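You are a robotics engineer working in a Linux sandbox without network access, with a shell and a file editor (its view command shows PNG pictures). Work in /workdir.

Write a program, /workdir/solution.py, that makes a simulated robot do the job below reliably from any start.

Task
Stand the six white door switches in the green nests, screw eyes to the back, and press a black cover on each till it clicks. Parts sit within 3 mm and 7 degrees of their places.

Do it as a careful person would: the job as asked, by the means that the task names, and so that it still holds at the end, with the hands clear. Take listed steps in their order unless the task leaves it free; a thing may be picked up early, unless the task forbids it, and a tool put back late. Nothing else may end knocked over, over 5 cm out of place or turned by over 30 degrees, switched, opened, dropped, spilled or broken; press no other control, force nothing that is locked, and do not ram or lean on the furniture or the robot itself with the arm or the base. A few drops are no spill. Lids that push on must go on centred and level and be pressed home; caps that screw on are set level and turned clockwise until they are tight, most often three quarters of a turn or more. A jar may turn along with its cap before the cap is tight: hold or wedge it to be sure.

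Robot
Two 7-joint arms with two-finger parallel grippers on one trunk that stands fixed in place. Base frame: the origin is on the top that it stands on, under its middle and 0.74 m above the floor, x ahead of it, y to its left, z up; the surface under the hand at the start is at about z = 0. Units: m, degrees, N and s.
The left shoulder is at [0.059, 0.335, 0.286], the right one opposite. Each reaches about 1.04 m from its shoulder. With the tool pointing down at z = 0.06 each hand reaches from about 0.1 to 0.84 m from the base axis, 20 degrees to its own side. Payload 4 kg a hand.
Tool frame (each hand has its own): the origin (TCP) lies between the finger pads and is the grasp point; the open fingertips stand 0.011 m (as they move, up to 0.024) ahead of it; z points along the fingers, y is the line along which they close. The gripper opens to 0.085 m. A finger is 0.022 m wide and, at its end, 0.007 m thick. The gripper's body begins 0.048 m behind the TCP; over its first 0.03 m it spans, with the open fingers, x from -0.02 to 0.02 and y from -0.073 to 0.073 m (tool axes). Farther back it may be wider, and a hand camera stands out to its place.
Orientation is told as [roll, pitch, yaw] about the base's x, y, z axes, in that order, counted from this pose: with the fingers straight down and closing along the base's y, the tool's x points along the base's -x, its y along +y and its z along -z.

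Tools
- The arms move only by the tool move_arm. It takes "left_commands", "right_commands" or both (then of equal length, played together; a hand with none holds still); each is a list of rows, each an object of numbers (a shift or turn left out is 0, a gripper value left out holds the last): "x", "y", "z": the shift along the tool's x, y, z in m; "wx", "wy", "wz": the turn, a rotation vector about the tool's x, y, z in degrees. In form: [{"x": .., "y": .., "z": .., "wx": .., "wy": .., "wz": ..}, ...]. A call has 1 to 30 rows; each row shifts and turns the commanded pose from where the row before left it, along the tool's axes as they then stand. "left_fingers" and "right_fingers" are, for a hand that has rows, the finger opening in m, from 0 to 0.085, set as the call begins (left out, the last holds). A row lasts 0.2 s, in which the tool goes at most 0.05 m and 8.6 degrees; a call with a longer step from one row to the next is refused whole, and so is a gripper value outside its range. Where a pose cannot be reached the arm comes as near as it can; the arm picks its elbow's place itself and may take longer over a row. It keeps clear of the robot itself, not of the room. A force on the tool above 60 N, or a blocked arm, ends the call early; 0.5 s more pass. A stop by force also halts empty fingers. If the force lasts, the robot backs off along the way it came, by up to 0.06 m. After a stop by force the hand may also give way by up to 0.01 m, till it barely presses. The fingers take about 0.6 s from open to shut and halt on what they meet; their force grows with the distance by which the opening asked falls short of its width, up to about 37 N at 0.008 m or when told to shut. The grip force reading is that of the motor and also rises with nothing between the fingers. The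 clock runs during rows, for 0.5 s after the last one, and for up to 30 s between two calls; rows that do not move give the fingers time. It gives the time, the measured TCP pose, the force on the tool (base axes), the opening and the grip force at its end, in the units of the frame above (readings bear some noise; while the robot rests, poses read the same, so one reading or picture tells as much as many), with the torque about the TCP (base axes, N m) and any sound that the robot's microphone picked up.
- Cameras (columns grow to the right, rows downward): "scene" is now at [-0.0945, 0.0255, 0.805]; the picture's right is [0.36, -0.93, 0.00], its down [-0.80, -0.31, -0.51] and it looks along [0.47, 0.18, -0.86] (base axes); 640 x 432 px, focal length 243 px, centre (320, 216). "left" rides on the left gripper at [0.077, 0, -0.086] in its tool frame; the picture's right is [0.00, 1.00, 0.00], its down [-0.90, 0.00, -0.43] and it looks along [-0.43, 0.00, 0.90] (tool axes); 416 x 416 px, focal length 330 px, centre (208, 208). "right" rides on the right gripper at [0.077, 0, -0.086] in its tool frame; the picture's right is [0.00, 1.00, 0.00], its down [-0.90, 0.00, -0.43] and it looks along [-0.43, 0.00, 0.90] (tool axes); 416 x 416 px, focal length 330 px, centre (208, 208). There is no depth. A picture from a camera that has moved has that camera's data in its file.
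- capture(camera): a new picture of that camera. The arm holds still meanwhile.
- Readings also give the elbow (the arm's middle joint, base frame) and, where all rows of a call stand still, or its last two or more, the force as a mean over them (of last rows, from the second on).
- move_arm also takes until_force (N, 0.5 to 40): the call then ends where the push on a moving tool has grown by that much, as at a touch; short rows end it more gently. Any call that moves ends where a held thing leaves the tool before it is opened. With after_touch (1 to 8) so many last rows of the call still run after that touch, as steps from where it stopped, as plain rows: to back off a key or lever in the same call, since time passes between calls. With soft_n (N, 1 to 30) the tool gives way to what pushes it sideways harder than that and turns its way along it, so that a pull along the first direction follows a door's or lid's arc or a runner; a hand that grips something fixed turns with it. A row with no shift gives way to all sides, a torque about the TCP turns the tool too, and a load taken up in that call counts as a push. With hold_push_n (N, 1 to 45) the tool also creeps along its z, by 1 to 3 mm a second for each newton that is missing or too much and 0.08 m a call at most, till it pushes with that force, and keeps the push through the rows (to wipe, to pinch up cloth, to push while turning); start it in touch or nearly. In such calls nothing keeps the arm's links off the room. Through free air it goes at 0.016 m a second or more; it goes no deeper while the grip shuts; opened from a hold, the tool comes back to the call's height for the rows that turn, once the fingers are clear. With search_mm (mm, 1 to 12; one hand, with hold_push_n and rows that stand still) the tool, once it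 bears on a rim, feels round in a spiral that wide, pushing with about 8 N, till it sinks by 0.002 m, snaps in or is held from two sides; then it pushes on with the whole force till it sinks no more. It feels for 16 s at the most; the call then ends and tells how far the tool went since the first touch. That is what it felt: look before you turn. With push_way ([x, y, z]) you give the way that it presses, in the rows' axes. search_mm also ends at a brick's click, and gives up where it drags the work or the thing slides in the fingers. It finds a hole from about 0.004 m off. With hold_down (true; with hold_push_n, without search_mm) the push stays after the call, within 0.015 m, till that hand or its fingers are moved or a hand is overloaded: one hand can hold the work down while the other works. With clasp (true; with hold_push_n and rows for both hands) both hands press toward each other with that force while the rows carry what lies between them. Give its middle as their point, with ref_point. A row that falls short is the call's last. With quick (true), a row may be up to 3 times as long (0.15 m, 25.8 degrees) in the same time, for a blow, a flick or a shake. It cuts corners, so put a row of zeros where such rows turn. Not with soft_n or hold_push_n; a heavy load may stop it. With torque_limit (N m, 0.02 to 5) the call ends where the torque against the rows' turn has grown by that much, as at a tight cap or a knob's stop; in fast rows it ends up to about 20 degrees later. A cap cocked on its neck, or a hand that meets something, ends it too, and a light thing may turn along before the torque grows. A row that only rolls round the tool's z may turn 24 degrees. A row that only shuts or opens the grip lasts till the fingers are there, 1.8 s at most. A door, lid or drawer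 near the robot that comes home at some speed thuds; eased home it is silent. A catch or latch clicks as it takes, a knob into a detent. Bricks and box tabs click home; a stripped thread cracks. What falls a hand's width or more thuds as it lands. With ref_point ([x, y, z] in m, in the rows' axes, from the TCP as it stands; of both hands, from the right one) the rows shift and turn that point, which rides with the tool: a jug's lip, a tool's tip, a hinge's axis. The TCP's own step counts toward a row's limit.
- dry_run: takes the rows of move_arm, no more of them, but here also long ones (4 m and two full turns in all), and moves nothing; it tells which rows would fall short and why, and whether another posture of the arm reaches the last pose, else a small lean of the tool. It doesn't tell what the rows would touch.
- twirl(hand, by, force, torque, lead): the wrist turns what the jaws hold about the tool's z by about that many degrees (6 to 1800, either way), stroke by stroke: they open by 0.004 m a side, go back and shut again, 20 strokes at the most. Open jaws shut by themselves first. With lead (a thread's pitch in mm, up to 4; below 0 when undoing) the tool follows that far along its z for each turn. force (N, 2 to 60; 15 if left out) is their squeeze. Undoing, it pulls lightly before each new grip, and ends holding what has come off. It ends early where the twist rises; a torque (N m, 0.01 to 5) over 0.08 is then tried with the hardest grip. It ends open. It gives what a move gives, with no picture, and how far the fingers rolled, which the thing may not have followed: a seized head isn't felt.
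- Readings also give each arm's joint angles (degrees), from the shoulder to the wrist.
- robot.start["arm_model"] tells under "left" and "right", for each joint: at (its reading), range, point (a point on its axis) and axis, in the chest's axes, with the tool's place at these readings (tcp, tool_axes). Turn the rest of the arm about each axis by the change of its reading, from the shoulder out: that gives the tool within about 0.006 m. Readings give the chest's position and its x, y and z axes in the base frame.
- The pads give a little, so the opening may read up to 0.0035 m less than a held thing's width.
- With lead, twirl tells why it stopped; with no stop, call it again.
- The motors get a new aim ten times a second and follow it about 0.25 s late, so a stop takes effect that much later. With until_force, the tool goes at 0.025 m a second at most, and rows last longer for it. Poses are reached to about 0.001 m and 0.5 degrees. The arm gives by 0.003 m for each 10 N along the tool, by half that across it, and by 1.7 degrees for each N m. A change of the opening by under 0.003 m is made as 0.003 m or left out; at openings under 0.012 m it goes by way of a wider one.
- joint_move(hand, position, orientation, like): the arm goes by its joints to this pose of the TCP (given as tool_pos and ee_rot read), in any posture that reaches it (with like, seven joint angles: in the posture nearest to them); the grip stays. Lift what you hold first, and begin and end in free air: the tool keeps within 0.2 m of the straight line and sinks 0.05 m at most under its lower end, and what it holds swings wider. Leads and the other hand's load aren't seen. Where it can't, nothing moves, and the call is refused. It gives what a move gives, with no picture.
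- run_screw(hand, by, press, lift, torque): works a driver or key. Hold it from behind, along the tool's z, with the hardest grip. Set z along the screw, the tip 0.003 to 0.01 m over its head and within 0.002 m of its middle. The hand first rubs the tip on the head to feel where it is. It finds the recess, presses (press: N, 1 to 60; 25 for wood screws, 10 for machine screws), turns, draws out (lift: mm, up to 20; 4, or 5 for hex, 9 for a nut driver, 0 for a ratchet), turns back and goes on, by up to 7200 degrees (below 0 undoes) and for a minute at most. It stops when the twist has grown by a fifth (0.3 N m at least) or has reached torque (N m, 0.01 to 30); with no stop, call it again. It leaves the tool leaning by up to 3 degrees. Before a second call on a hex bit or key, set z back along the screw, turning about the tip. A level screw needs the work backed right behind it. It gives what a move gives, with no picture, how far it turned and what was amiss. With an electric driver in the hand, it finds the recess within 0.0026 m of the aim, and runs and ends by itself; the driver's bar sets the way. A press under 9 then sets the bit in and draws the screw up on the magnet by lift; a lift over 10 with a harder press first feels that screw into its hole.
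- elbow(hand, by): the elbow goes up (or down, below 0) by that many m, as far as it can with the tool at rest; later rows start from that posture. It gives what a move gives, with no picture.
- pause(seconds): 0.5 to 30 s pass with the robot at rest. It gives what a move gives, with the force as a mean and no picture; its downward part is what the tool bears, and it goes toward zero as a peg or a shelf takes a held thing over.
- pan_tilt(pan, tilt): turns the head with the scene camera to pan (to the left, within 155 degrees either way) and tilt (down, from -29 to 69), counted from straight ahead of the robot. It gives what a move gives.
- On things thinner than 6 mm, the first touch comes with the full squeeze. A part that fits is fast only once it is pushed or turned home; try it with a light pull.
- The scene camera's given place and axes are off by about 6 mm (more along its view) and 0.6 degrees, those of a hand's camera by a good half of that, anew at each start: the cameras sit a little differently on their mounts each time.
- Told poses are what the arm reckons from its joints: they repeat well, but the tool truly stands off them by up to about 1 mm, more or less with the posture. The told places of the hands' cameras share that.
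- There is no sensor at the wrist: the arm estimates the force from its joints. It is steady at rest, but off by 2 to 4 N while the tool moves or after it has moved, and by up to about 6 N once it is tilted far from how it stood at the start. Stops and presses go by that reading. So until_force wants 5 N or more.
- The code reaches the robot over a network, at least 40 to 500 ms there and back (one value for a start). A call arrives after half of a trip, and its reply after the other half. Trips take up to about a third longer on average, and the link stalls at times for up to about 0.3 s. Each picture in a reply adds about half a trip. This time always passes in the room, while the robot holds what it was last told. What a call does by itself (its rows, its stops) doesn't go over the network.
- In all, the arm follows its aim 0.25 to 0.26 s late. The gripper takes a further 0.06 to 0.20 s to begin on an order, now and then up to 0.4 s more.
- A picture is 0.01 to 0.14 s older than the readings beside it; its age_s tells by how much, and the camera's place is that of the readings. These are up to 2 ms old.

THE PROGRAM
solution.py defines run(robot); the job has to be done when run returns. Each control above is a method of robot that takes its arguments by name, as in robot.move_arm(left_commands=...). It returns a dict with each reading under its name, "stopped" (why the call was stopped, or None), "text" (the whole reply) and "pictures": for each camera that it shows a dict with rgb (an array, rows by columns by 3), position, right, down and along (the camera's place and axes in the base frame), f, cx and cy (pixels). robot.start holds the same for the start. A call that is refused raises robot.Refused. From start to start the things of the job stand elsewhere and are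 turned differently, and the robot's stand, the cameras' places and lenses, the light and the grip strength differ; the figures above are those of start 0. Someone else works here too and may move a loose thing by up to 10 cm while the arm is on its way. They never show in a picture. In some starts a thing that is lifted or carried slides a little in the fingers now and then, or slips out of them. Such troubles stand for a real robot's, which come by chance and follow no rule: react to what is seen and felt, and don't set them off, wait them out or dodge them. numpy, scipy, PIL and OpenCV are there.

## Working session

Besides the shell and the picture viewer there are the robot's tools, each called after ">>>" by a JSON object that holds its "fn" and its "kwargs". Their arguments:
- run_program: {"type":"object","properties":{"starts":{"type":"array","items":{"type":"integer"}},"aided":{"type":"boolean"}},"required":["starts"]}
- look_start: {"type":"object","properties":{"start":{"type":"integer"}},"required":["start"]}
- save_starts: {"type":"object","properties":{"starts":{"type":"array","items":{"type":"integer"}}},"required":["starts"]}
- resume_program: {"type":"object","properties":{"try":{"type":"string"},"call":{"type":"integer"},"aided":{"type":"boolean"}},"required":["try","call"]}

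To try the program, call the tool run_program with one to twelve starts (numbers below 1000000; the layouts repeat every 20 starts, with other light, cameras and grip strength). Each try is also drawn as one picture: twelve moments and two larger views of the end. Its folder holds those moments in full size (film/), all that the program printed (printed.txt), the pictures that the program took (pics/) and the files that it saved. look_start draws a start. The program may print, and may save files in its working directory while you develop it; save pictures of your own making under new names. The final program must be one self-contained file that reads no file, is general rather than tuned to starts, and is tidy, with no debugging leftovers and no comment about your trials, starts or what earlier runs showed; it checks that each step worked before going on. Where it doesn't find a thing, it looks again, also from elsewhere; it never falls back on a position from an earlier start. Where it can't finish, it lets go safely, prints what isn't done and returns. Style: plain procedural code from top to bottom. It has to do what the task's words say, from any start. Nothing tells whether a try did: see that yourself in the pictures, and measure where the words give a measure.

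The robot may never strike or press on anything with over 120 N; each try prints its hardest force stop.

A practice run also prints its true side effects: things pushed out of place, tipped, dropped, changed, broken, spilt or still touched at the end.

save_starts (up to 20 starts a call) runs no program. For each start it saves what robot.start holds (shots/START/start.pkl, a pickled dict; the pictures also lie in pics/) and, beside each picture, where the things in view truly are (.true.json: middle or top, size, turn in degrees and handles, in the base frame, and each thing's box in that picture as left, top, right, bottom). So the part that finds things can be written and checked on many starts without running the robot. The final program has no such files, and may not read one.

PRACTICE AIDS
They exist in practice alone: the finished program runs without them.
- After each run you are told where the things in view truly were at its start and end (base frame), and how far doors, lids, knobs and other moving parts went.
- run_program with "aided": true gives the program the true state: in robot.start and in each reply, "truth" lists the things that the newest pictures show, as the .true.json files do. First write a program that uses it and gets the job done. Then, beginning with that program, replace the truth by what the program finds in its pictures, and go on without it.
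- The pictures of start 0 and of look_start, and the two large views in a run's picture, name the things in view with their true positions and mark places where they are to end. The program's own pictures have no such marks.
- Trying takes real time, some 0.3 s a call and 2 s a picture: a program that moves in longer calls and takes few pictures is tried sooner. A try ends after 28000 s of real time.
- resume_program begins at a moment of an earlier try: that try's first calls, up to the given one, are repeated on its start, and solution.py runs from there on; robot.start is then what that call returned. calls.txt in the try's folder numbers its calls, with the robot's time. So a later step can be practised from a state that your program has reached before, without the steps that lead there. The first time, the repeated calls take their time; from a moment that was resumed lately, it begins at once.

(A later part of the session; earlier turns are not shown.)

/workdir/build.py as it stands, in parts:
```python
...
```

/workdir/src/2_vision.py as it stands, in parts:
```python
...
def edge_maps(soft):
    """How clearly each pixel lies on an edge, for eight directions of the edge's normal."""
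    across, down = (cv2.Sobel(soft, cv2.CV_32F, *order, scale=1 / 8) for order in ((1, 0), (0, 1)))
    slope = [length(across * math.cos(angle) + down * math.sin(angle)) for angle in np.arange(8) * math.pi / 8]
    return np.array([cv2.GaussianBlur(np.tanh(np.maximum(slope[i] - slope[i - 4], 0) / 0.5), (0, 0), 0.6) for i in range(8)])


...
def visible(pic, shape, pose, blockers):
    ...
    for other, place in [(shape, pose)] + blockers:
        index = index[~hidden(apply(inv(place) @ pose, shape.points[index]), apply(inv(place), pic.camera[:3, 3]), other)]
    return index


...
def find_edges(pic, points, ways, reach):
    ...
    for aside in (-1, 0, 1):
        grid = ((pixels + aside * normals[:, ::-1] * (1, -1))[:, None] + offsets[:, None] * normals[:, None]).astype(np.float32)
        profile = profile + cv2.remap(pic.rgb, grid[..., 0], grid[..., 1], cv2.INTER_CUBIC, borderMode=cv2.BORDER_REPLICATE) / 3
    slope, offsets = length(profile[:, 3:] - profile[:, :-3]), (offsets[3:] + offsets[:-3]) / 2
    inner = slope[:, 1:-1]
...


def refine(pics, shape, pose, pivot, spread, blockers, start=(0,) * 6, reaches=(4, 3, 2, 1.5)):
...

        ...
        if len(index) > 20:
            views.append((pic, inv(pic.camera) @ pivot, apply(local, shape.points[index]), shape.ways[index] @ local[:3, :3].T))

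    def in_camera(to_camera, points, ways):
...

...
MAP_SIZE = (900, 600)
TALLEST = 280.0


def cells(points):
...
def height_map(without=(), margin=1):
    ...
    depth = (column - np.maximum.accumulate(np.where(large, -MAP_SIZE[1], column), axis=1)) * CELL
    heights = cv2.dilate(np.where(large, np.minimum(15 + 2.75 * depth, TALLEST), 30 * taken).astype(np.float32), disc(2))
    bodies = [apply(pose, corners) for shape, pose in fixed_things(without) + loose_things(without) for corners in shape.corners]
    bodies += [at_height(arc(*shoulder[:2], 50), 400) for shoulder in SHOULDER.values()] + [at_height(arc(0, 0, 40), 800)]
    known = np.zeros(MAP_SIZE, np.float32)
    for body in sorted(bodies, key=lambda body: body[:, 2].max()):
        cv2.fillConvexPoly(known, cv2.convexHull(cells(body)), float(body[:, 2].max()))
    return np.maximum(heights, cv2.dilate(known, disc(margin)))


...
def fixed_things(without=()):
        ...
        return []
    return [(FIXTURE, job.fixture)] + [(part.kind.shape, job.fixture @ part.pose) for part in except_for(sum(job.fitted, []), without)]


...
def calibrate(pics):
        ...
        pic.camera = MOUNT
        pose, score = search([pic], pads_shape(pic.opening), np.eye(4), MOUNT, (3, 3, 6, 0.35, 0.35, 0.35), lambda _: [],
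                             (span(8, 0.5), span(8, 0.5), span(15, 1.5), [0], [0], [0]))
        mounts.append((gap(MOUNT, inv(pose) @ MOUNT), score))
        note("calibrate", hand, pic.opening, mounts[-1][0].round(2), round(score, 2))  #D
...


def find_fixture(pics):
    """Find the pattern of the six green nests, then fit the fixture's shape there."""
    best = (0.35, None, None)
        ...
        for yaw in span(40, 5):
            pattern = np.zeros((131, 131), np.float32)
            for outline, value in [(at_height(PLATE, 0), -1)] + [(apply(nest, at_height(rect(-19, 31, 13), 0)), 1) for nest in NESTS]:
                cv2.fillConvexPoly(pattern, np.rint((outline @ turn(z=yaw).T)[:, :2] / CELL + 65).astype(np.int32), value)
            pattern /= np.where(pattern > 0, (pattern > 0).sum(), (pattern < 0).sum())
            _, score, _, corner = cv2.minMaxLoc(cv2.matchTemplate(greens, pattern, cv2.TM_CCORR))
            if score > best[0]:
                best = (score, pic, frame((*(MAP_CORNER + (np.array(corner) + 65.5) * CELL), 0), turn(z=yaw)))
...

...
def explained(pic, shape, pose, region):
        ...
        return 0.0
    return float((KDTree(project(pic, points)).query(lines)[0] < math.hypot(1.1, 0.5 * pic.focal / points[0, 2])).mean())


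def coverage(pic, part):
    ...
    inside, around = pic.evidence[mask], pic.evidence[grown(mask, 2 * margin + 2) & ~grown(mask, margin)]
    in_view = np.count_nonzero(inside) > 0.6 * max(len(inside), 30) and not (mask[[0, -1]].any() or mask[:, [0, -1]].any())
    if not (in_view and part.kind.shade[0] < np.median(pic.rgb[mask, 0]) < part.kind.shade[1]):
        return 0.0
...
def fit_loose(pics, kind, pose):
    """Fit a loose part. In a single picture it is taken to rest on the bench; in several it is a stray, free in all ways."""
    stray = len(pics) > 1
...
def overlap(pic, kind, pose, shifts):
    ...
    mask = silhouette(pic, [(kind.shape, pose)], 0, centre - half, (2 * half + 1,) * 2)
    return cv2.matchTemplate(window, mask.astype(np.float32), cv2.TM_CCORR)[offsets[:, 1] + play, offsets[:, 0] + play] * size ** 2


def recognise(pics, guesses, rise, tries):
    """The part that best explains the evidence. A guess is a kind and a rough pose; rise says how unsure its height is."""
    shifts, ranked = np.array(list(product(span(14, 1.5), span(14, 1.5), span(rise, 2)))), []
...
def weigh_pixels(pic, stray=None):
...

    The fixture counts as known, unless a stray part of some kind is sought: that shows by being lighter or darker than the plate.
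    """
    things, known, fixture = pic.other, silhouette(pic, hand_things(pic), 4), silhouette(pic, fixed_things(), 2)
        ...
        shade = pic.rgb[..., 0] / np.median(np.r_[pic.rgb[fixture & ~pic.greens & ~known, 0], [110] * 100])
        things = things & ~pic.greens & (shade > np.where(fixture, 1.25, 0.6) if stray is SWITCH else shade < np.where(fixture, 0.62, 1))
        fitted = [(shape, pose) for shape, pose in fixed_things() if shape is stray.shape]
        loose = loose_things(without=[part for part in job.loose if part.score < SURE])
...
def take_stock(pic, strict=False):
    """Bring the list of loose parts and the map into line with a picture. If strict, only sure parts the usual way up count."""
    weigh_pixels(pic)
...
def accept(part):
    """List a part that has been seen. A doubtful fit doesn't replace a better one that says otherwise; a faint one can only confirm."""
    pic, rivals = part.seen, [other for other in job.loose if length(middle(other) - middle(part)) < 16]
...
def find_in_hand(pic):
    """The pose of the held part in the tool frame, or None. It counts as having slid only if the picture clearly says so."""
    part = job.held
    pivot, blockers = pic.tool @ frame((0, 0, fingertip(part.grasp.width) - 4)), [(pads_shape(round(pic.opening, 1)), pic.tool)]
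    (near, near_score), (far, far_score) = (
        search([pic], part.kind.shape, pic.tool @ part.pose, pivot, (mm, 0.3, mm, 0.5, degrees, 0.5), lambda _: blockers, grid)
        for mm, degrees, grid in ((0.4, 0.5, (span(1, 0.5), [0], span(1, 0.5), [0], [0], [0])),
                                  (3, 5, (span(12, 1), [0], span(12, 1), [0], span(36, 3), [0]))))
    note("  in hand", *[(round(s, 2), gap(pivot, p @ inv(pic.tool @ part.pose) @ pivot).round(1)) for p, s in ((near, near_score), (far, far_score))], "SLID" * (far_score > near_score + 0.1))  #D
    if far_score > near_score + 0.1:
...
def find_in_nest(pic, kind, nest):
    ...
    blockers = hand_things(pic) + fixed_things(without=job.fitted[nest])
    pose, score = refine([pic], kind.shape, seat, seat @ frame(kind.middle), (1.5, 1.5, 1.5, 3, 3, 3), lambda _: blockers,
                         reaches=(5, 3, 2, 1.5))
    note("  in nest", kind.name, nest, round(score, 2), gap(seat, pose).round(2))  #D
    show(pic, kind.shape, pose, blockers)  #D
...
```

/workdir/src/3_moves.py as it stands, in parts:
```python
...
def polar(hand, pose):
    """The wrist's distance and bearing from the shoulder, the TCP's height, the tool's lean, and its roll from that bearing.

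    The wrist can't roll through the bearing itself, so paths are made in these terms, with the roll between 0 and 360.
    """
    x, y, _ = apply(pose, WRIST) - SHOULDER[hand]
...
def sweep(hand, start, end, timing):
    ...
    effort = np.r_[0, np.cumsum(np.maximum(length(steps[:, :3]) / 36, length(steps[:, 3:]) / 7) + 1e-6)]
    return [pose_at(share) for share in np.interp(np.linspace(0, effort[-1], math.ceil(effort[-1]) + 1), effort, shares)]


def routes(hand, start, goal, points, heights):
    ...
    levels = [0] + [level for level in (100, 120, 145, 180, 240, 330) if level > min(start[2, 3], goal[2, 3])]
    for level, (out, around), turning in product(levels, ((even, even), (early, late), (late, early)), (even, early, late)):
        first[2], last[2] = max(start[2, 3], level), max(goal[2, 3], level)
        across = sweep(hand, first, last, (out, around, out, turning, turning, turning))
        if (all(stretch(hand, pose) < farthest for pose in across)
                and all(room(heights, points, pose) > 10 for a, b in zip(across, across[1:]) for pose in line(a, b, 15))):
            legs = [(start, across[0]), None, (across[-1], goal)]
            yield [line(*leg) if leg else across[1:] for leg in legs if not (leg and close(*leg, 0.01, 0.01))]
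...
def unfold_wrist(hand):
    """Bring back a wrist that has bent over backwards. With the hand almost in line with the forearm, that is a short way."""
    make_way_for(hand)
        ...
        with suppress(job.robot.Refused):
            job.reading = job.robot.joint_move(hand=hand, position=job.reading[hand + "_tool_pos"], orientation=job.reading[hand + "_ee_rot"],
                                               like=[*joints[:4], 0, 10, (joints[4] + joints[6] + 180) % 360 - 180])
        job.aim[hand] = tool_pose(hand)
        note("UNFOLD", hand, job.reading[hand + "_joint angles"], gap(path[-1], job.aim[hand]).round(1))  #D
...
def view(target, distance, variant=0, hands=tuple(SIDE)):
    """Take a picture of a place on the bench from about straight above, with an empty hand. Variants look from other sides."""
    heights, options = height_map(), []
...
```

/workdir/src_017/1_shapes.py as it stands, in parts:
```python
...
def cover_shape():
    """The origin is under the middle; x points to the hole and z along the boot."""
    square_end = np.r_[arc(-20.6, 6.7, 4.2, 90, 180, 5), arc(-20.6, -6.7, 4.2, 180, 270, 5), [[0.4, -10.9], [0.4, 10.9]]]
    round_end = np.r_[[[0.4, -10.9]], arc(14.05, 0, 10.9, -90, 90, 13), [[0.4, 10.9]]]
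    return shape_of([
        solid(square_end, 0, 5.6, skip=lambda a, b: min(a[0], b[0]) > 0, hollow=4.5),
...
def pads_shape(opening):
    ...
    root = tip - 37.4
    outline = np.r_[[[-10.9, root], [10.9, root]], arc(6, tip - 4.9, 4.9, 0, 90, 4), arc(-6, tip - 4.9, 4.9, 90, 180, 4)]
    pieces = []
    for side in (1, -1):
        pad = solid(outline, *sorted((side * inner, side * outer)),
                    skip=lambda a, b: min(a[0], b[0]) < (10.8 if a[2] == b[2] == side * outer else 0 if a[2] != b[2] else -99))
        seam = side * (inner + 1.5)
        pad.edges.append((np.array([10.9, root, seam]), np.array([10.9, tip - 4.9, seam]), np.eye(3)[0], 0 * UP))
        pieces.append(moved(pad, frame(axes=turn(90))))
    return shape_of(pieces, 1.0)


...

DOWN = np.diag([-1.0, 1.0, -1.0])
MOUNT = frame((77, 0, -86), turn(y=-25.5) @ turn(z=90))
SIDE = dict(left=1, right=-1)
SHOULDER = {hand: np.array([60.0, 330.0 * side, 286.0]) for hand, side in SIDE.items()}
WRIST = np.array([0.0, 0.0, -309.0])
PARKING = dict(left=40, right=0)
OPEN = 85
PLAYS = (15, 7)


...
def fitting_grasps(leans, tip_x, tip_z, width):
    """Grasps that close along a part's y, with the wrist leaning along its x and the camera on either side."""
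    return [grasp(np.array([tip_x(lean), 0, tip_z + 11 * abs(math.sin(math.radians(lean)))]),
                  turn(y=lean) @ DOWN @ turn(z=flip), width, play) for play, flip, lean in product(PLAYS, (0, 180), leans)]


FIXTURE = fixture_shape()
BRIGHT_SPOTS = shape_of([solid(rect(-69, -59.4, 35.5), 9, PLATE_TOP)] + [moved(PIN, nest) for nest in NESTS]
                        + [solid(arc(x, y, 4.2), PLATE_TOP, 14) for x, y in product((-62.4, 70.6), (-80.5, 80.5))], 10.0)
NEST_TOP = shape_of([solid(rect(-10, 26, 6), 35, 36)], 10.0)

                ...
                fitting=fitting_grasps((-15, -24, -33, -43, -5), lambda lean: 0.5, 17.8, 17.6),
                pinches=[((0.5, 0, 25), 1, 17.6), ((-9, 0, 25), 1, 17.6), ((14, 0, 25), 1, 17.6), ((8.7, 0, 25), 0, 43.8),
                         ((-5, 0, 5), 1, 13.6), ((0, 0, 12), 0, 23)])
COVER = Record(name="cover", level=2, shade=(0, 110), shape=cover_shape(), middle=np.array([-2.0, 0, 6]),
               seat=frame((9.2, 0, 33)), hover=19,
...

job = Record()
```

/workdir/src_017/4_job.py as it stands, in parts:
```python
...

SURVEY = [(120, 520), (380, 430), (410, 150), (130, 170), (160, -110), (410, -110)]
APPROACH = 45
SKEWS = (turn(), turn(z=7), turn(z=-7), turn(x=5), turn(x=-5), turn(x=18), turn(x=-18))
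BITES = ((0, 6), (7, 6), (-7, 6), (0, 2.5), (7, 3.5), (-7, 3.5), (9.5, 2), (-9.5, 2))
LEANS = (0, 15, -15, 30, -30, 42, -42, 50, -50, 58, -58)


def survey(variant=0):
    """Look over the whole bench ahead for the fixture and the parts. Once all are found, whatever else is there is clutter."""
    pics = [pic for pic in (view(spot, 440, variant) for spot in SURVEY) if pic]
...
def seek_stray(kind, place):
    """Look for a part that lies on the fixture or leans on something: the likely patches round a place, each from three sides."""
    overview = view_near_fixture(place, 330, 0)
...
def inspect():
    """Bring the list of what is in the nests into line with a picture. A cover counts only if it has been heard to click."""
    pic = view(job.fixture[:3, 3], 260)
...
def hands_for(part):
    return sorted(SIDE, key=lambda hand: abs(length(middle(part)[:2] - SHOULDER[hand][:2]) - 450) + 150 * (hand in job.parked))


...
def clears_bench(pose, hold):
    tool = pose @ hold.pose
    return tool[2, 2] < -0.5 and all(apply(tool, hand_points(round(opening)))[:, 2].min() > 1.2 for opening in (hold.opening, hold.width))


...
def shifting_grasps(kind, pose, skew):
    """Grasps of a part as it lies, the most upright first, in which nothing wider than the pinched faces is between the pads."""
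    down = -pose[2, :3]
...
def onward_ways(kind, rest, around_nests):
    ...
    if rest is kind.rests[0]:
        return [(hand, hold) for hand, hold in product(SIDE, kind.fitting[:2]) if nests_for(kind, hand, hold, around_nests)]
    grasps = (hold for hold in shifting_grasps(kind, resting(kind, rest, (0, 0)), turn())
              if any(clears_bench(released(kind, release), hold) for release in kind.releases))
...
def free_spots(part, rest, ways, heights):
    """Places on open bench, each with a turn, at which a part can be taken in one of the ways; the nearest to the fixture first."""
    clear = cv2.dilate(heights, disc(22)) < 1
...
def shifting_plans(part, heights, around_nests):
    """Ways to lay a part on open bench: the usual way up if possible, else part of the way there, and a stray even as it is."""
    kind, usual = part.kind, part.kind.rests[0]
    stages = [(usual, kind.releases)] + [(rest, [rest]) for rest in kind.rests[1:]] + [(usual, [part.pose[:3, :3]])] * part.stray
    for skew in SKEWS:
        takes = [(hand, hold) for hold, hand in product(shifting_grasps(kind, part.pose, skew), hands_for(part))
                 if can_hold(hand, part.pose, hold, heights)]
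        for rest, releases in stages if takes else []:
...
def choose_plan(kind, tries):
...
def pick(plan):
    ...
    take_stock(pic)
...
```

```bash
cd /workdir; cp -r src src_018; python3 - <<'E'
from sub import *
sub('src/1_shapes.py',
('''    square_end = np.r_[arc(-20.6, 6.7, 4.2, 90, 180, 5), arc(-20.6, -6.7, 4.2, 180, 270, 5), [[0.4, -10.9], [0.4, 10.9]]]
''','''    square_end = np.r_[arc(-20.6, 6.7, 4.2, 90, 180, 5), arc(-20.6, -6.7, 4.2, 180, 270, 5),
                       [[0.4, -10.9], [0.4, 10.9]]]
'''),
('''    outline = np.r_[[[-10.9, root], [10.9, root]], arc(6, tip - 4.9, 4.9, 0, 90, 4), arc(-6, tip - 4.9, 4.9, 90, 180, 4)]
    pieces = []
    for side in (1, -1):
        pad = solid(outline, *sorted((side * inner, side * outer)),
                    skip=lambda a, b: min(a[0], b[0]) < (10.8 if a[2] == b[2] == side * outer else 0 if a[2] != b[2] else -99))
''','''    outline = np.r_[[[-10.9, root], [10.9, root]],
                    arc(6, tip - 4.9, 4.9, 0, 90, 4), arc(-6, tip - 4.9, 4.9, 90, 180, 4)]

    def out_of_sight(a, b):
        return min(a[0], b[0]) < (0 if a[2] != b[2] else 10.8 if abs(a[2]) == outer else -math.inf)

    pieces = []
    for side in (1, -1):
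        pad = solid(outline, *sorted((side * inner, side * outer)), skip=out_of_sight)
'''),
('''    return [grasp(np.array([tip_x(lean), 0, tip_z + 11 * abs(math.sin(math.radians(lean)))]),
                  turn(y=lean) @ DOWN @ turn(z=flip), width, play) for play, flip, lean in product(PLAYS, (0, 180), leans)]
''','''    return [grasp(np.array([tip_x(lean), 0, tip_z + 11 * abs(math.sin(math.radians(lean)))]),
                  turn(y=lean) @ DOWN @ turn(z=flip), width, play)
            for play, flip, lean in product(PLAYS, (0, 180), leans)]
'''),
('''BRIGHT_SPOTS = shape_of([solid(rect(-69, -59.4, 35.5), 9, PLATE_TOP)] + [moved(PIN, nest) for nest in NESTS]
                        + [solid(arc(x, y, 4.2), PLATE_TOP, 14) for x, y in product((-62.4, 70.6), (-80.5, 80.5))], 10.0)
''','''LABEL = solid(rect(-69, -59.4, 35.5), 9, PLATE_TOP)
BOLTS = [solid(arc(x, y, 4.2), PLATE_TOP, 14) for x, y in product((-62.4, 70.6), (-80.5, 80.5))]
BRIGHT_SPOTS = shape_of([LABEL] + [moved(PIN, nest) for nest in NESTS] + BOLTS, 10.0)
'''),
('''                pinches=[((0.5, 0, 25), 1, 17.6), ((-9, 0, 25), 1, 17.6), ((14, 0, 25), 1, 17.6), ((8.7, 0, 25), 0, 43.8),
                         ((-5, 0, 5), 1, 13.6), ((0, 0, 12), 0, 23)])
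''','''                pinches=[((0.5, 0, 25), 1, 17.6), ((-9, 0, 25), 1, 17.6), ((14, 0, 25), 1, 17.6),
                         ((8.7, 0, 25), 0, 43.8), ((-5, 0, 5), 1, 13.6), ((0, 0, 12), 0, 23)])
'''),
('''DOWN = np.diag([-1.0, 1.0, -1.0])
MOUNT = frame((77, 0, -86), turn(y=-25.5) @ turn(z=90))
''','''DOWN = np.diag([-1.0, 1.0, -1.0])  # the tool's axes at zero roll, pitch and yaw
MOUNT = frame((77, 0, -86), turn(y=-25.5) @ turn(z=90))  # a hand camera's nominal pose in the tool frame
'''),
('''WRIST = np.array([0.0, 0.0, -309.0])
PARKING = dict(left=40, right=0)
OPEN = 85
PLAYS = (15, 7)
''','''WRIST = np.array([0.0, 0.0, -309.0])  # in the tool frame
PARKING = dict(left=40, right=0)  # the bearing of an idle arm from its shoulder
OPEN = 85
PLAYS = (15, 7)  # how much wider than a part the fingers open, where there is room and where it is tight
'''),
('''job = Record()
''','''job = Record()  # all that is known of the work in hand; filled in by run
'''))

sub('src/2_vision.py',
('''    return np.array([cv2.GaussianBlur(np.tanh(np.maximum(slope[i] - slope[i - 4], 0) / 0.5), (0, 0), 0.6) for i in range(8)])
''','''    clearness = [np.tanh(np.maximum(slope[i] - slope[i - 4], 0) / 0.5) for i in range(8)]
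    return np.array([cv2.GaussianBlur(layer, (0, 0), 0.6) for layer in clearness])
'''),
('''        index = index[~hidden(apply(inv(place) @ pose, shape.points[index]), apply(inv(place), pic.camera[:3, 3]), other)]
''','''        points = apply(inv(place) @ pose, shape.points[index])
        index = index[~hidden(points, apply(inv(place), pic.camera[:3, 3]), other)]
'''),
('''        grid = ((pixels + aside * normals[:, ::-1] * (1, -1))[:, None] + offsets[:, None] * normals[:, None]).astype(np.float32)
        profile = profile + cv2.remap(pic.rgb, grid[..., 0], grid[..., 1], cv2.INTER_CUBIC, borderMode=cv2.BORDER_REPLICATE) / 3
''','''        grid = (pixels + aside * normals[:, ::-1] * (1, -1))[:, None] + offsets[:, None] * normals[:, None]
        columns, rows_ = np.moveaxis(grid.astype(np.float32), 2, 0)
        profile = profile + cv2.remap(pic.rgb, columns, rows_, cv2.INTER_CUBIC, borderMode=cv2.BORDER_REPLICATE) / 3
'''.replace('columns, rows_','across, down')),
('''            views.append((pic, inv(pic.camera) @ pivot, apply(local, shape.points[index]), shape.ways[index] @ local[:3, :3].T))
''','''            points, ways = apply(local, shape.points[index]), shape.ways[index] @ local[:3, :3].T
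            views.append((pic, inv(pic.camera) @ pivot, points, ways))
'''),
('''    heights = cv2.dilate(np.where(large, np.minimum(15 + 2.75 * depth, TALLEST), 30 * taken).astype(np.float32), disc(2))
    bodies = [apply(pose, corners) for shape, pose in fixed_things(without) + loose_things(without) for corners in shape.corners]
    bodies += [at_height(arc(*shoulder[:2], 50), 400) for shoulder in SHOULDER.values()] + [at_height(arc(0, 0, 40), 800)]
    known = np.zeros(MAP_SIZE, np.float32)
    for body in sorted(bodies, key=lambda body: body[:, 2].max()):
        cv2.fillConvexPoly(known, cv2.convexHull(cells(body)), float(body[:, 2].max()))
    return np.maximum(heights, cv2.dilate(known, disc(margin)))
''','''    unknown = np.where(large, np.minimum(15 + 2.75 * depth, TALLEST), 30 * taken).astype(np.float32)
    things = fixed_things(without) + loose_things(without)
    bodies = [apply(pose, corners) for shape, pose in things for corners in shape.corners] + TRUNK
    known = np.zeros(MAP_SIZE, np.float32)
    for body in sorted(bodies, key=lambda body: body[:, 2].max()):
        cv2.fillConvexPoly(known, cv2.convexHull(cells(body)), float(body[:, 2].max()))
    return np.maximum(cv2.dilate(unknown, disc(2)), cv2.dilate(known, disc(margin)))
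'''),
('''TALLEST = 280.0
''','''TALLEST = 280.0
TRUNK = [at_height(arc(*shoulder[:2], 50), 400) for shoulder in SHOULDER.values()] + [at_height(arc(0, 0, 40), 800)]
'''),
('''    return [(FIXTURE, job.fixture)] + [(part.kind.shape, job.fixture @ part.pose) for part in except_for(sum(job.fitted, []), without)]
''','''    parts = except_for(sum(job.fitted, []), without)
    return [(FIXTURE, job.fixture)] + [(part.kind.shape, job.fixture @ part.pose) for part in parts]
'''),
('''        pose, score = search([pic], pads_shape(pic.opening), np.eye(4), MOUNT, (3, 3, 6, 0.35, 0.35, 0.35), lambda _: [],
                             (span(8, 0.5), span(8, 0.5), span(15, 1.5), [0], [0], [0]))
''','''        pose, score = search([pic], pads_shape(pic.opening), np.eye(4), MOUNT, (3, 3, 6, 0.35, 0.35, 0.35),
                             lambda _: [], (span(8, 0.5), span(8, 0.5), span(15, 1.5), [0], [0], [0]))
'''),
('''def find_fixture(pics):
''','''def nest_pattern(yaw):
    """The fixture as it would show in a map of green pixels: for the nests and against the plate round them."""
    pattern = np.zeros((131, 131), np.float32)
    nests = [apply(nest, at_height(rect(-19, 31, 13), 0)) for nest in NESTS]
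    for outline, value in [(at_height(PLATE, 0), -1)] + [(nest, 1) for nest in nests]:
        cv2.fillConvexPoly(pattern, np.rint((outline @ turn(z=yaw).T)[:, :2] / CELL + 65).astype(np.int32), value)
    return pattern / np.where(pattern > 0, (pattern > 0).sum(), (pattern < 0).sum()).astype(np.float32)


def find_fixture(pics):
'''),
('''            pattern = np.zeros((131, 131), np.float32)
            for outline, value in [(at_height(PLATE, 0), -1)] + [(apply(nest, at_height(rect(-19, 31, 13), 0)), 1) for nest in NESTS]:
                cv2.fillConvexPoly(pattern, np.rint((outline @ turn(z=yaw).T)[:, :2] / CELL + 65).astype(np.int32), value)
            pattern /= np.where(pattern > 0, (pattern > 0).sum(), (pattern < 0).sum())
            _, score, _, corner = cv2.minMaxLoc(cv2.matchTemplate(greens, pattern, cv2.TM_CCORR))
''','''            _, score, _, corner = cv2.minMaxLoc(cv2.matchTemplate(greens, nest_pattern(yaw), cv2.TM_CCORR))
'''),
('''    return float((KDTree(project(pic, points)).query(lines)[0] < math.hypot(1.1, 0.5 * pic.focal / points[0, 2])).mean())
''','''    distances, _ = KDTree(project(pic, points)).query(lines)
    return float((distances < math.hypot(1.1, 0.5 * pic.focal / points[0, 2])).mean())
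'''),
('''    in_view = np.count_nonzero(inside) > 0.6 * max(len(inside), 30) and not (mask[[0, -1]].any() or mask[:, [0, -1]].any())
''','''    cut_off = mask[[0, -1]].any() or mask[:, [0, -1]].any()
    in_view = np.count_nonzero(inside) > 0.6 * max(len(inside), 30) and not cut_off
'''),
('"""Fit a loose part. In a single picture it is taken to rest on the bench; in several it is a stray, free in all ways."""',
 '"""Fit a loose part. In one picture it is taken to rest on the bench; in several it is a stray, free in all ways."""'),
('''    return cv2.matchTemplate(window, mask.astype(np.float32), cv2.TM_CCORR)[offsets[:, 1] + play, offsets[:, 0] + play] * size ** 2
''','''    covered = cv2.matchTemplate(window, mask.astype(np.float32), cv2.TM_CCORR)
    return covered[offsets[:, 1] + play, offsets[:, 0] + play] * size ** 2
'''),
('"""The part that best explains the evidence. A guess is a kind and a rough pose; rise says how unsure its height is."""',
 '"""The part that best explains the evidence. A guess is a kind and a rough pose, whose height may be off by rise."""'),
('''    The fixture counts as known, unless a stray part of some kind is sought: that shows by being lighter or darker than the plate.
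''','''    The fixture counts as known, unless a stray of some kind is sought: that is lighter or darker than the plate.
'''),
('''        things = things & ~pic.greens & (shade > np.where(fixture, 1.25, 0.6) if stray is SWITCH else shade < np.where(fixture, 0.62, 1))
''','''        alike = shade > np.where(fixture, 1.25, 0.6) if stray is SWITCH else shade < np.where(fixture, 0.62, 1)
        things = things & alike & ~pic.greens
'''),
('"""Bring the list of loose parts and the map into line with a picture. If strict, only sure parts the usual way up count."""',
 '"""Update the list of loose parts and the map from a picture. If strict, only sure parts the usual way up count."""'),
('''"""List a part that has been seen. A doubtful fit doesn't replace a better one that says otherwise; a faint one can only confirm."""''',
 '''"""List a part that has been seen. A doubtful fit can't overrule a better one, and a faint one can only confirm."""'''),
('"""The pose of the held part in the tool frame, or None. It counts as having slid only if the picture clearly says so."""',
 '"""The held part\'s pose in the tool frame, or None. It counts as having slid only if the picture clearly says so."""'),
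('''    pivot, blockers = pic.tool @ frame((0, 0, fingertip(part.grasp.width) - 4)), [(pads_shape(round(pic.opening, 1)), pic.tool)]
    (near, near_score), (far, far_score) = (
        search([pic], part.kind.shape, pic.tool @ part.pose, pivot, (mm, 0.3, mm, 0.5, degrees, 0.5), lambda _: blockers, grid)
        for mm, degrees, grid in ((0.4, 0.5, (span(1, 0.5), [0], span(1, 0.5), [0], [0], [0])),
                                  (3, 5, (span(12, 1), [0], span(12, 1), [0], span(36, 3), [0]))))
''','''    pose, pivot = pic.tool @ part.pose, pic.tool @ frame((0, 0, fingertip(part.grasp.width) - 4))
    blockers = [(pads_shape(round(pic.opening, 1)), pic.tool)]
    near, near_score = search([pic], part.kind.shape, pose, pivot, (0.4, 0.3, 0.4, 0.5, 0.5, 0.5), lambda _: blockers,
                              (span(1, 0.5), [0], span(1, 0.5), [0], [0], [0]))
    far, far_score = search([pic], part.kind.shape, pose, pivot, (3, 0.3, 3, 0.5, 5, 0.5), lambda _: blockers,
                            (span(12, 1), [0], span(12, 1), [0], span(36, 3), [0]))
'''),
('''    pose, score = refine([pic], kind.shape, seat, seat @ frame(kind.middle), (1.5, 1.5, 1.5, 3, 3, 3), lambda _: blockers,
                         reaches=(5, 3, 2, 1.5))
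''','''    pose, score = refine([pic], kind.shape, seat, seat @ frame(kind.middle), (1.5, 1.5, 1.5, 3, 3, 3),
                         lambda _: blockers, reaches=(5, 3, 2, 1.5))
'''))

sub('src/3_moves.py',
('''    """The wrist's distance and bearing from the shoulder, the TCP's height, the tool's lean, and its roll from that bearing.

    The wrist can't roll through the bearing itself, so paths are made in these terms, with the roll between 0 and 360.
''','''    """The wrist's distance and bearing from the shoulder, the TCP's height, and the tool's lean and roll.

    The roll counts from the bearing, which the wrist can't roll through. So paths are made in these terms.
'''),
('''    return [pose_at(share) for share in np.interp(np.linspace(0, effort[-1], math.ceil(effort[-1]) + 1), effort, shares)]
''','''    even_steps = np.linspace(0, effort[-1], math.ceil(effort[-1]) + 1)
    return [pose_at(share) for share in np.interp(even_steps, effort, shares)]
'''),
('''    for level, (out, around), turning in product(levels, ((even, even), (early, late), (late, early)), (even, early, late)):
''','''    orders = ((even, even), (early, late), (late, early))
    for level, (out, around), turning in product(levels, orders, (even, early, late)):
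'''),
('''        if (all(stretch(hand, pose) < farthest for pose in across)
                and all(room(heights, points, pose) > 10 for a, b in zip(across, across[1:]) for pose in line(a, b, 15))):
''','''        in_between = (pose for a, b in zip(across, across[1:]) for pose in line(a, b, 15))
        if (all(stretch(hand, pose) < farthest for pose in across)
                and all(room(heights, points, pose) > 10 for pose in in_between)):
'''),
('"""Bring back a wrist that has bent over backwards. With the hand almost in line with the forearm, that is a short way."""',
 '"""Bring back a wrist that has bent over backwards, by way of a pose with the hand in line with the forearm."""'),
('''            job.reading = job.robot.joint_move(hand=hand, position=job.reading[hand + "_tool_pos"], orientation=job.reading[hand + "_ee_rot"],
''','''            job.reading = job.robot.joint_move(hand=hand, position=job.reading[hand + "_tool_pos"],
                                               orientation=job.reading[hand + "_ee_rot"],
'''),
('"""Take a picture of a place on the bench from about straight above, with an empty hand. Variants look from other sides."""',
 '"""Take a picture of a place on the bench from above, with an empty hand. Variants look from other sides."""'))

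sub('src/4_job.py',
('''SURVEY = [(120, 520), (380, 430), (410, 150), (130, 170), (160, -110), (410, -110)]
APPROACH = 45
SKEWS = (turn(), turn(z=7), turn(z=-7), turn(x=5), turn(x=-5), turn(x=18), turn(x=-18))
BITES = ((0, 6), (7, 6), (-7, 6), (0, 2.5), (7, 3.5), (-7, 3.5), (9.5, 2), (-9.5, 2))
LEANS = (0, 15, -15, 30, -30, 42, -42, 50, -50, 58, -58)
''','''SURVEY = [(120, 520), (380, 430), (410, 150), (130, 170), (160, -110), (410, -110)]  # views that span the bench
APPROACH = 45  # the height over a grasp or a nest at which the hand arrives and leaves

# Choices for gripping a part that lies awkwardly, the best first: how far the tool leans along the pinched faces,
# how far aside and how deep the fingertips take them, and how far the pads stand off square to them.
LEANS = (0, 15, -15, 30, -30, 42, -42, 50, -50, 58, -58)
BITES = ((0, 6), (7, 6), (-7, 6), (0, 2.5), (7, 3.5), (-7, 3.5), (9.5, 2), (-9.5, 2))
SKEWS = (turn(), turn(z=7), turn(z=-7), turn(x=5), turn(x=-5), turn(x=18), turn(x=-18))
'''),
('"""Look over the whole bench ahead for the fixture and the parts. Once all are found, whatever else is there is clutter."""',
 '"""Look over the bench for the fixture and the parts. Once all are found, whatever else is there is clutter."""'),
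('"""Look for a part that lies on the fixture or leans on something: the likely patches round a place, each from three sides."""',
 '"""Look for a part that lies on the fixture or leans on something: each likely patch from three sides."""'),
('"""Bring the list of what is in the nests into line with a picture. A cover counts only if it has been heard to click."""',
 '"""Check the list of what is in the nests against a picture. A cover counts only if it was heard to click."""'),
('''    return sorted(SIDE, key=lambda hand: abs(length(middle(part)[:2] - SHOULDER[hand][:2]) - 450) + 150 * (hand in job.parked))
''','''    """Both hands, the one that has the easier way to a part first."""
    distance = {hand: length(middle(part)[:2] - SHOULDER[hand][:2]) for hand in SIDE}
    return sorted(SIDE, key=lambda hand: abs(distance[hand] - 450) + 150 * (hand in job.parked))
'''),
('''    return tool[2, 2] < -0.5 and all(apply(tool, hand_points(round(opening)))[:, 2].min() > 1.2 for opening in (hold.opening, hold.width))
''','''    lowest = (apply(tool, hand_points(round(opening)))[:, 2].min() for opening in (hold.opening, hold.width))
    return tool[2, 2] < -0.5 and all(z > 1.2 for z in lowest)
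'''),
('"""Grasps of a part as it lies, the most upright first, in which nothing wider than the pinched faces is between the pads."""',
 '"""Grasps of a part as it lies, the most upright first, with nothing between the pads wider than the pinch."""'),
('''        return [(hand, hold) for hand, hold in product(SIDE, kind.fitting[:2]) if nests_for(kind, hand, hold, around_nests)]
''','''        return [way for way in product(SIDE, kind.fitting[:2]) if nests_for(kind, *way, around_nests)]
'''),
('"""Places on open bench, each with a turn, at which a part can be taken in one of the ways; the nearest to the fixture first."""',
 '"""Places and turns on open bench, near the fixture first, at which a part can be taken in one of the ways."""'),
('"""Ways to lay a part on open bench: the usual way up if possible, else part of the way there, and a stray even as it is."""',
 '"""Ways to lay a part on open bench: the usual way up, else part of the way there, and a stray even as it is."""'),
('''    stages = [(usual, kind.releases)] + [(rest, [rest]) for rest in kind.rests[1:]] + [(usual, [part.pose[:3, :3]])] * part.stray
''','''    stages = [(usual, kind.releases)] + [(rest, [rest]) for rest in kind.rests[1:]]
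    if part.stray:
        stages.append((usual, [part.pose[:3, :3]]))
'''),
('''"""The first workable plan that hasn't been tried twice: into a nest if possible, else to a better place. Strays come first."""''',
 '''"""The first workable plan not yet tried twice: into a nest if possible, else to a better place. Strays go first."""'''),
('''    part = next((part for part in job.loose if (part.seen is pic or part.stray) and length(middle(part) - middle(planned)) < 16), None)
''','''    seen = (part for part in job.loose if part.seen is pic or part.stray)
    part = next((part for part in seen if length(middle(part) - middle(planned)) < 16), None)
'''),
('"""Find the fixture, fit the switches and then the covers, and check the result; what is amiss gets a second round."""',
 '"""Find the fixture, fit the switches and then the covers, and check them; what is amiss gets a second round."""'),
('''        print(f"Not done: {missing} of the six nests lack their {kind.name}." if missing else f"Every nest has its {kind.name}.")
''' if open('/workdir/src/4_job.py').read().endswith('\n') else '''        print(f"Not done: {missing} of the six nests lack their {kind.name}." if missing else f"Every nest has its {kind.name}.")''',
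'''        if missing:
            print(f"Not done: the {kind.name} is not fitted in {missing} of the six nests.")
        else:
            print(f"Every nest has its {kind.name}.")
'''))
E
awk 'length($0)>120 && $0 !~ /#D$/ {print FILENAME":"FNR": "length($0)" "$0}' src/[1-4]*.py | cut -c5-
cat > t_same.py <<'E'
from rp import *
from multiprocessing import Pool
def flat(k):
    out=[]
    for key in sorted(k):
        v=k[key]
        out+=[x for r in v for x in r.values()] if 'commands' in key else list(v) if isinstance(v,list) else [] if isinstance(v,str) else [v]
    return np.array(out,float)
def one(d):
    S=load_mod(); S.show=lambda *a:None; rec=record(d); R=Replay(rec); R.mod=S; S.DBG.out='/tmp/rp'; os.makedirs('/tmp/rp',exist_ok=True); worst=[0,0]
    class Cmp:
        replay=True; Refused=R.Refused; start=R.start
        def __getattr__(s,name):
            def call(**kw):
                r=getattr(R,name)(**kw); a,b=flat(kw),flat(rec[R.i][1])
                e=np.abs(a-b).max(initial=0) if a.shape==b.shape else 999
                if e>worst[0]: worst[:]=e,R.i
                if e==999: raise End('differs at %d'%R.i)
                return r
            return call
    try: S.run(Cmp()); end='done'
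    except End as e: end=str(e)
    return d,end,R.i,len(rec)-1,worst
if __name__=='__main__':
    for r in Pool(2).map(one,sys.argv[1:],1): print(r)
E
export OMP_NUM_THREADS=1; python3 build.py x_aim.py; python3 t_same.py runs/017_start150 runs/017_start157; python3 build.py x_perch.py; python3 t_same.py runs/018_start161 runs/018_start167
```

```text
1580 lines
Every nest has its switch.
Every nest has its cover.
Every nest has its switch.
Every nest has its cover.
('runs/017_start150', 'done', 330, 330, [0, 0])
('runs/017_start157', 'done', 334, 334, [0, 0])
1589 lines
Every nest has its switch.
Every nest has its cover.
('runs/018_start161', 'done', 466, 466, [0, 0])
('runs/018_start167', '328 move_arm', 328, 444, [np.float64(1.148482553323396), 324])
```

```bash
cd /workdir; python3 build.py final; grep -nE "note\(|show\(|#D|DBG|detail|open\(|pickle|truth" solution.py; python3 -m pyflakes solution.py 2>&1 | head; awk 'length($0)>120' solution.py | wc -l; python3 -c "
import ast,re
t=open('solution.py').read(); m=ast.parse(t)
for n in m.body:
    names=[n.name] if isinstance(n,ast.FunctionDef) else [x.id for a in getattr(n,'targets',[]) for x in ast.walk(a) if isinstance(x,ast.Name)]
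    for x in names:
        if len(re.findall(r'\b'+x+r'\b',t))<2: print('unused',x)
"
```

```text
1440 lines
python3.13: No module named pyflakes
0
```

>>> {"fn": "run_program", "kwargs": {"starts": [200,201,202,203,204,205,206,207,208,209,210,211]}}

```text
start 200: the program ran to its end; ended at 544 s after 338 calls; force stops 0; side effects: none; picture: runs/019_start200/film.png
truly, at the start (base frame, m): white door switch middle [0.242, -0.011, 0.008], turned 13.0 degrees; white door switch middle [0.242, -0.076, 0.008], turned 1.0 degrees; white door switch middle [0.322, -0.013, 0.008], turned -20.0 degrees; white door switch middle [0.322, -0.076, 0.008], turned -4.0 degrees; white door switch middle [0.402, -0.013, 0.008], turned -20.0 degrees; white door switch middle [0.402, -0.076, 0.008], turned 7.0 degrees; black switch cover middle [0.402, 0.386, 0.008], turned -137.0 degrees; black switch cover middle [0.221, 0.388, 0.008], turned 145.0 degrees; black switch cover middle [0.32, 0.422, 0.008], turned 117.0 degrees; black switch cover middle [0.381, 0.287, 0.008], turned 33.0 degrees; black switch cover middle [0.211, 0.242, 0.008], turned -86.0 degrees; black switch cover middle [0.149, 0.305, 0.008], turned 71.0 degrees; first cover tip middle [0.412, 0.395, 0.018], slid to 0.0 (shut 0.0, open 0.004); fifth switch plunger middle [0.405, -0.014, 0.031], slid to 0.0 (shut 0.0, open 0.008); third switch plunger middle [0.325, -0.014, 0.031], slid to 0.0 (shut 0.0, open 0.008); sixth switch plunger middle [0.406, -0.075, 0.031], slid to 0.0 (shut 0.0, open 0.008)
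truly, at the end (base frame, m): white door switch middle [0.288, 0.076, 0.024], turned 0.0 degrees; white door switch middle [0.288, 0.13, 0.024], turned 0.0 degrees; white door switch middle [0.363, 0.076, 0.024], turned 0.0 degrees; white door switch middle [0.362, 0.184, 0.024], turned 0.0 degrees; white door switch middle [0.362, 0.131, 0.024], turned 0.0 degrees; black switch cover middle [0.362, 0.184, 0.041], turned 0.0 degrees; black switch cover middle [0.288, 0.129, 0.041], turned 0.0 degrees; black switch cover middle [0.362, 0.131, 0.041], turned 0.0 degrees; black switch cover middle [0.363, 0.076, 0.041], turned 0.0 degrees; black switch cover middle [0.288, 0.184, 0.041], turned 0.0 degrees; black switch cover middle [0.288, 0.076, 0.041], turned 0.0 degrees; leaflet middle [0.537, -0.38, 0.133], turned -90.0 degrees; leaflet middle [0.466, 0.76, 0.133], turned -90.0 degrees; yellow slider middle [0.388, -0.24, 0.008], turned -100.0 degrees; white terminal base middle [0.333, -0.265, 0.014], turned -82.0 degrees; black plunger middle [0.263, -0.283, 0.035], turned -90.0 degrees
truly, parts that move: first cover tip slides from 0 (shut) to 4 (open) mm: 0 at the start, 0 to 0 on the way, 0 at the end; fifth switch plunger slides from 0 (shut) to 8 (open) mm: 0 at the start, 0 to 0 on the way, 0 at the end; third switch plunger slides from 0 (shut) to 8 (open) mm: 0 at the start, 0 to 0 on the way, 0 at the end; sixth switch plunger slides from 0 (shut) to 8 (open) mm: 0 at the start, 0 to 0 on the way, 0 at the end; second cover tip slides from 0 (shut) to 4 (open) mm: 0 at the start, 0 to 0 on the way, 0 at the end; third cover tip slides from 0 (shut) to 4 (open) mm: 0 at the start, 0 to 0 on the way, 0 at the end; fourth cover tip slides from 0 (shut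) to 4 (open) mm: 0 at the start, 0 to 0 on the way, 0 at the end; fifth cover tip slides from 0 (shut) to 4 (open) mm: 0 at the start, 0 to 0 on the way, 0 at the end
Every nest has its switch.
Every nest has its cover.

start 201: the program ran to its end; ended at 494 s after 300 calls; force stops 0; side effects: none; picture: runs/019_start201/film.png
truly, at the start (base frame, m): white door switch middle [0.242, -0.011, 0.008], turned 13.0 degrees; white door switch middle [0.242, -0.076, 0.008], turned 1.0 degrees; white door switch middle [0.322, -0.013, 0.008], turned -20.0 degrees; white door switch middle [0.322, -0.076, 0.008], turned -4.0 degrees; white door switch middle [0.402, -0.013, 0.008], turned -20.0 degrees; white door switch middle [0.402, -0.076, 0.008], turned 7.0 degrees; black switch cover middle [0.275, 0.261, 0.008], turned -97.0 degrees; black switch cover middle [0.32, 0.405, 0.008], turned 114.0 degrees; black switch cover middle [0.206, 0.057, 0.008], turned 179.0 degrees; black switch cover middle [0.346, 0.25, 0.008], turned 107.0 degrees; black switch cover middle [0.458, 0.373, 0.008], turned -164.0 degrees; black switch cover middle [0.177, 0.183, 0.008], turned -77.0 degrees; fifth switch plunger middle [0.405, -0.014, 0.031], slid to 0.0 (shut 0.0, open 0.008); third switch plunger middle [0.325, -0.014, 0.031], slid to 0.0 (shut 0.0, open 0.008); sixth switch plunger middle [0.406, -0.075, 0.031], slid to 0.0 (shut 0.0, open 0.008); fourth switch plunger middle [0.326, -0.076, 0.031], slid to 0.0 (shut 0.0, open 0.008)
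truly, at the end (base frame, m): white door switch middle [0.288, 0.076, 0.024], turned 0.0 degrees; white door switch middle [0.288, 0.13, 0.024], turned 0.0 degrees; white door switch middle [0.363, 0.184, 0.024], turned 0.0 degrees; white door switch middle [0.362, 0.13, 0.024], turned 0.0 degrees; white door switch middle [0.363, 0.076, 0.024], turned 0.0 degrees; black switch cover middle [0.288, 0.184, 0.041], turned 0.0 degrees; black switch cover middle [0.362, 0.13, 0.041], turned 0.0 degrees; black switch cover middle [0.288, 0.076, 0.041], turned 0.0 degrees; black switch cover middle [0.363, 0.076, 0.041], turned 0.0 degrees; black switch cover middle [0.363, 0.184, 0.041], turned 0.0 degrees; black switch cover middle [0.288, 0.13, 0.041], turned 0.0 degrees; leaflet middle [0.537, -0.38, 0.133], turned -90.0 degrees; leaflet middle [0.466, 0.76, 0.133], turned -90.0 degrees; yellow slider middle [0.388, -0.24, 0.008], turned -100.0 degrees; white terminal base middle [0.333, -0.265, 0.014], turned -82.0 degrees; black plunger middle [0.263, -0.283, 0.035], turned -90.0 degrees
truly, parts that move: fifth switch plunger slides from 0 (shut) to 8 (open) mm: 0 at the start, 0 to 0 on the way, 0 at the end; third switch plunger slides from 0 (shut) to 8 (open) mm: 0 at the start, 0 to 0 on the way, 0 at the end; sixth switch plunger slides from 0 (shut) to 8 (open) mm: 0 at the start, 0 to 0 on the way, 0 at the end; fourth switch plunger slides from 0 (shut) to 8 (open) mm: 0 at the start, 0 to 0 on the way, 0 at the end; fifth cover tip slides from 0 (shut) to 4 (open) mm: 0 at the start, 0 to 0 on the way, 0 at the end; second cover tip slides from 0 (shut) to 4 (open) mm: 0 at the start, 0 to 0 on the way, 0 at the end; sixth cover tip slides from 0 (shut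) to 4 (open) mm: 0 at the start, 0 to 0 on the way, 0 at the end; third cover tip slides from 0 (shut) to 4 (open) mm: 0 at the start, 0 to 0 on the way, 0 at the end
Every nest has its switch.
Every nest has its cover.

start 202: the program ran to its end; ended at 540 s after 327 calls; force stops 0; side effects: none; picture: runs/019_start202/film.png
truly, at the start (base frame, m): white door switch middle [0.242, 0.089, 0.008], turned 13.0 degrees; white door switch middle [0.242, 0.024, 0.008], turned 1.0 degrees; white door switch middle [0.322, 0.087, 0.008], turned -20.0 degrees; white door switch middle [0.322, 0.024, 0.008], turned -4.0 degrees; white door switch middle [0.402, 0.087, 0.008], turned -20.0 degrees; white door switch middle [0.402, 0.024, 0.008], turned 7.0 degrees; black switch cover middle [0.169, 0.223, 0.008], turned 145.0 degrees; black switch cover middle [0.378, 0.465, 0.008], turned -55.0 degrees; black switch cover middle [0.198, 0.346, 0.008], turned 37.0 degrees; black switch cover middle [0.329, 0.401, 0.008], turned 167.0 degrees; black switch cover middle [0.28, 0.483, 0.008], turned 29.0 degrees; sixth switch plunger middle [0.406, 0.025, 0.031], slid to 0.0 (shut 0.0, open 0.008); fourth switch plunger middle [0.326, 0.024, 0.031], slid to 0.0 (shut 0.0, open 0.008); second cover tip middle [0.37, 0.477, 0.018], slid to 0.0 (shut 0.0, open 0.004); fifth switch plunger middle [0.405, 0.086, 0.031], slid to 0.0 (shut 0.0, open 0.008); third switch plunger middle [0.325, 0.086, 0.031], slid to 0.0 (shut 0.0, open 0.008)
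truly, at the end (base frame, m): white door switch middle [0.288, 0.175, 0.024], turned 0.0 degrees; white door switch middle [0.363, 0.229, 0.024], turned 0.0 degrees; white door switch middle [0.363, 0.284, 0.024], turned 0.0 degrees; white door switch middle [0.363, 0.176, 0.024], turned 0.0 degrees; black switch cover middle [0.289, 0.23, 0.041], turned 0.0 degrees; black switch cover middle [0.363, 0.229, 0.041], turned 0.0 degrees; black switch cover middle [0.288, 0.175, 0.041], turned 0.0 degrees; black switch cover middle [0.289, 0.285, 0.041], turned 0.0 degrees; black switch cover middle [0.363, 0.176, 0.041], turned 0.0 degrees; black switch cover middle [0.363, 0.284, 0.041], turned 0.0 degrees; leaflet middle [0.537, -0.28, 0.133], turned -90.0 degrees; white terminal base middle [0.333, -0.165, 0.014], turned -82.0 degrees; black plunger middle [0.263, -0.183, 0.035], turned -90.0 degrees; yellow slider middle [0.388, -0.14, 0.008], turned -100.0 degrees; leaflet middle [0.467, 0.86, 0.133], turned -90.0 degrees; brass contact middle [0.263, -0.141, 0.02], turned -90.0 degrees
truly, parts that move: sixth switch plunger slides from 0 (shut) to 8 (open) mm: 0 at the start, 0 to 0 on the way, 0 at the end; fourth switch plunger slides from 0 (shut) to 8 (open) mm: 0 at the start, 0 to 0 on the way, 0 at the end; second cover tip slides from 0 (shut) to 4 (open) mm: 0 at the start, 0 to 0 on the way, 0 at the end; fifth switch plunger slides from 0 (shut) to 8 (open) mm: 0 at the start, 0 to 0 on the way, 0 at the end; third switch plunger slides from 0 (shut) to 8 (open) mm: 0 at the start, 0 to 0 on the way, 0 at the end; fifth cover tip slides from 0 (shut) to 4 (open) mm: 0 at the start, 0 to 0 on the way, 0 at the end; sixth cover tip slides from 0 (shut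) to 4 (open) mm: 0 at the start, 0 to 0 on the way, 0 at the end; third cover tip slides from 0 (shut) to 4 (open) mm: 0 at the start, 0 to 0 on the way, 0 at the end
Every nest has its switch.
Every nest has its cover.

start 203: the program ran to its end; ended at 533 s after 328 calls; force stops 0; side effects: none; picture: runs/019_start203/film.png
truly, at the start (base frame, m): white door switch middle [0.192, -0.061, 0.008], turned 13.0 degrees; white door switch middle [0.192, -0.126, 0.008], turned 1.0 degrees; white door switch middle [0.272, -0.063, 0.008], turned -20.0 degrees; white door switch middle [0.272, -0.126, 0.008], turned -4.0 degrees; white door switch middle [0.352, -0.063, 0.008], turned -20.0 degrees; white door switch middle [0.352, -0.126, 0.008], turned 7.0 degrees; black switch cover middle [0.223, 0.21, 0.008], turned -23.0 degrees; black switch cover middle [0.237, 0.304, 0.008], turned 2.0 degrees; black switch cover middle [0.331, 0.258, 0.008], turned -168.0 degrees; black switch cover middle [0.055, 0.196, 0.008], turned -137.0 degrees; black switch cover middle [0.327, 0.318, 0.008], turned -94.0 degrees; black switch cover middle [0.172, 0.294, 0.008], turned 90.0 degrees; fifth switch plunger middle [0.355, -0.064, 0.031], slid to 0.0 (shut 0.0, open 0.008); fifth cover tip middle [0.327, 0.331, 0.018], slid to 0.0 (shut 0.0, open 0.004); sixth switch plunger middle [0.356, -0.125, 0.031], slid to 0.0 (shut 0.0, open 0.008); third switch plunger middle [0.275, -0.064, 0.031], slid to 0.0 (shut 0.0, open 0.008)
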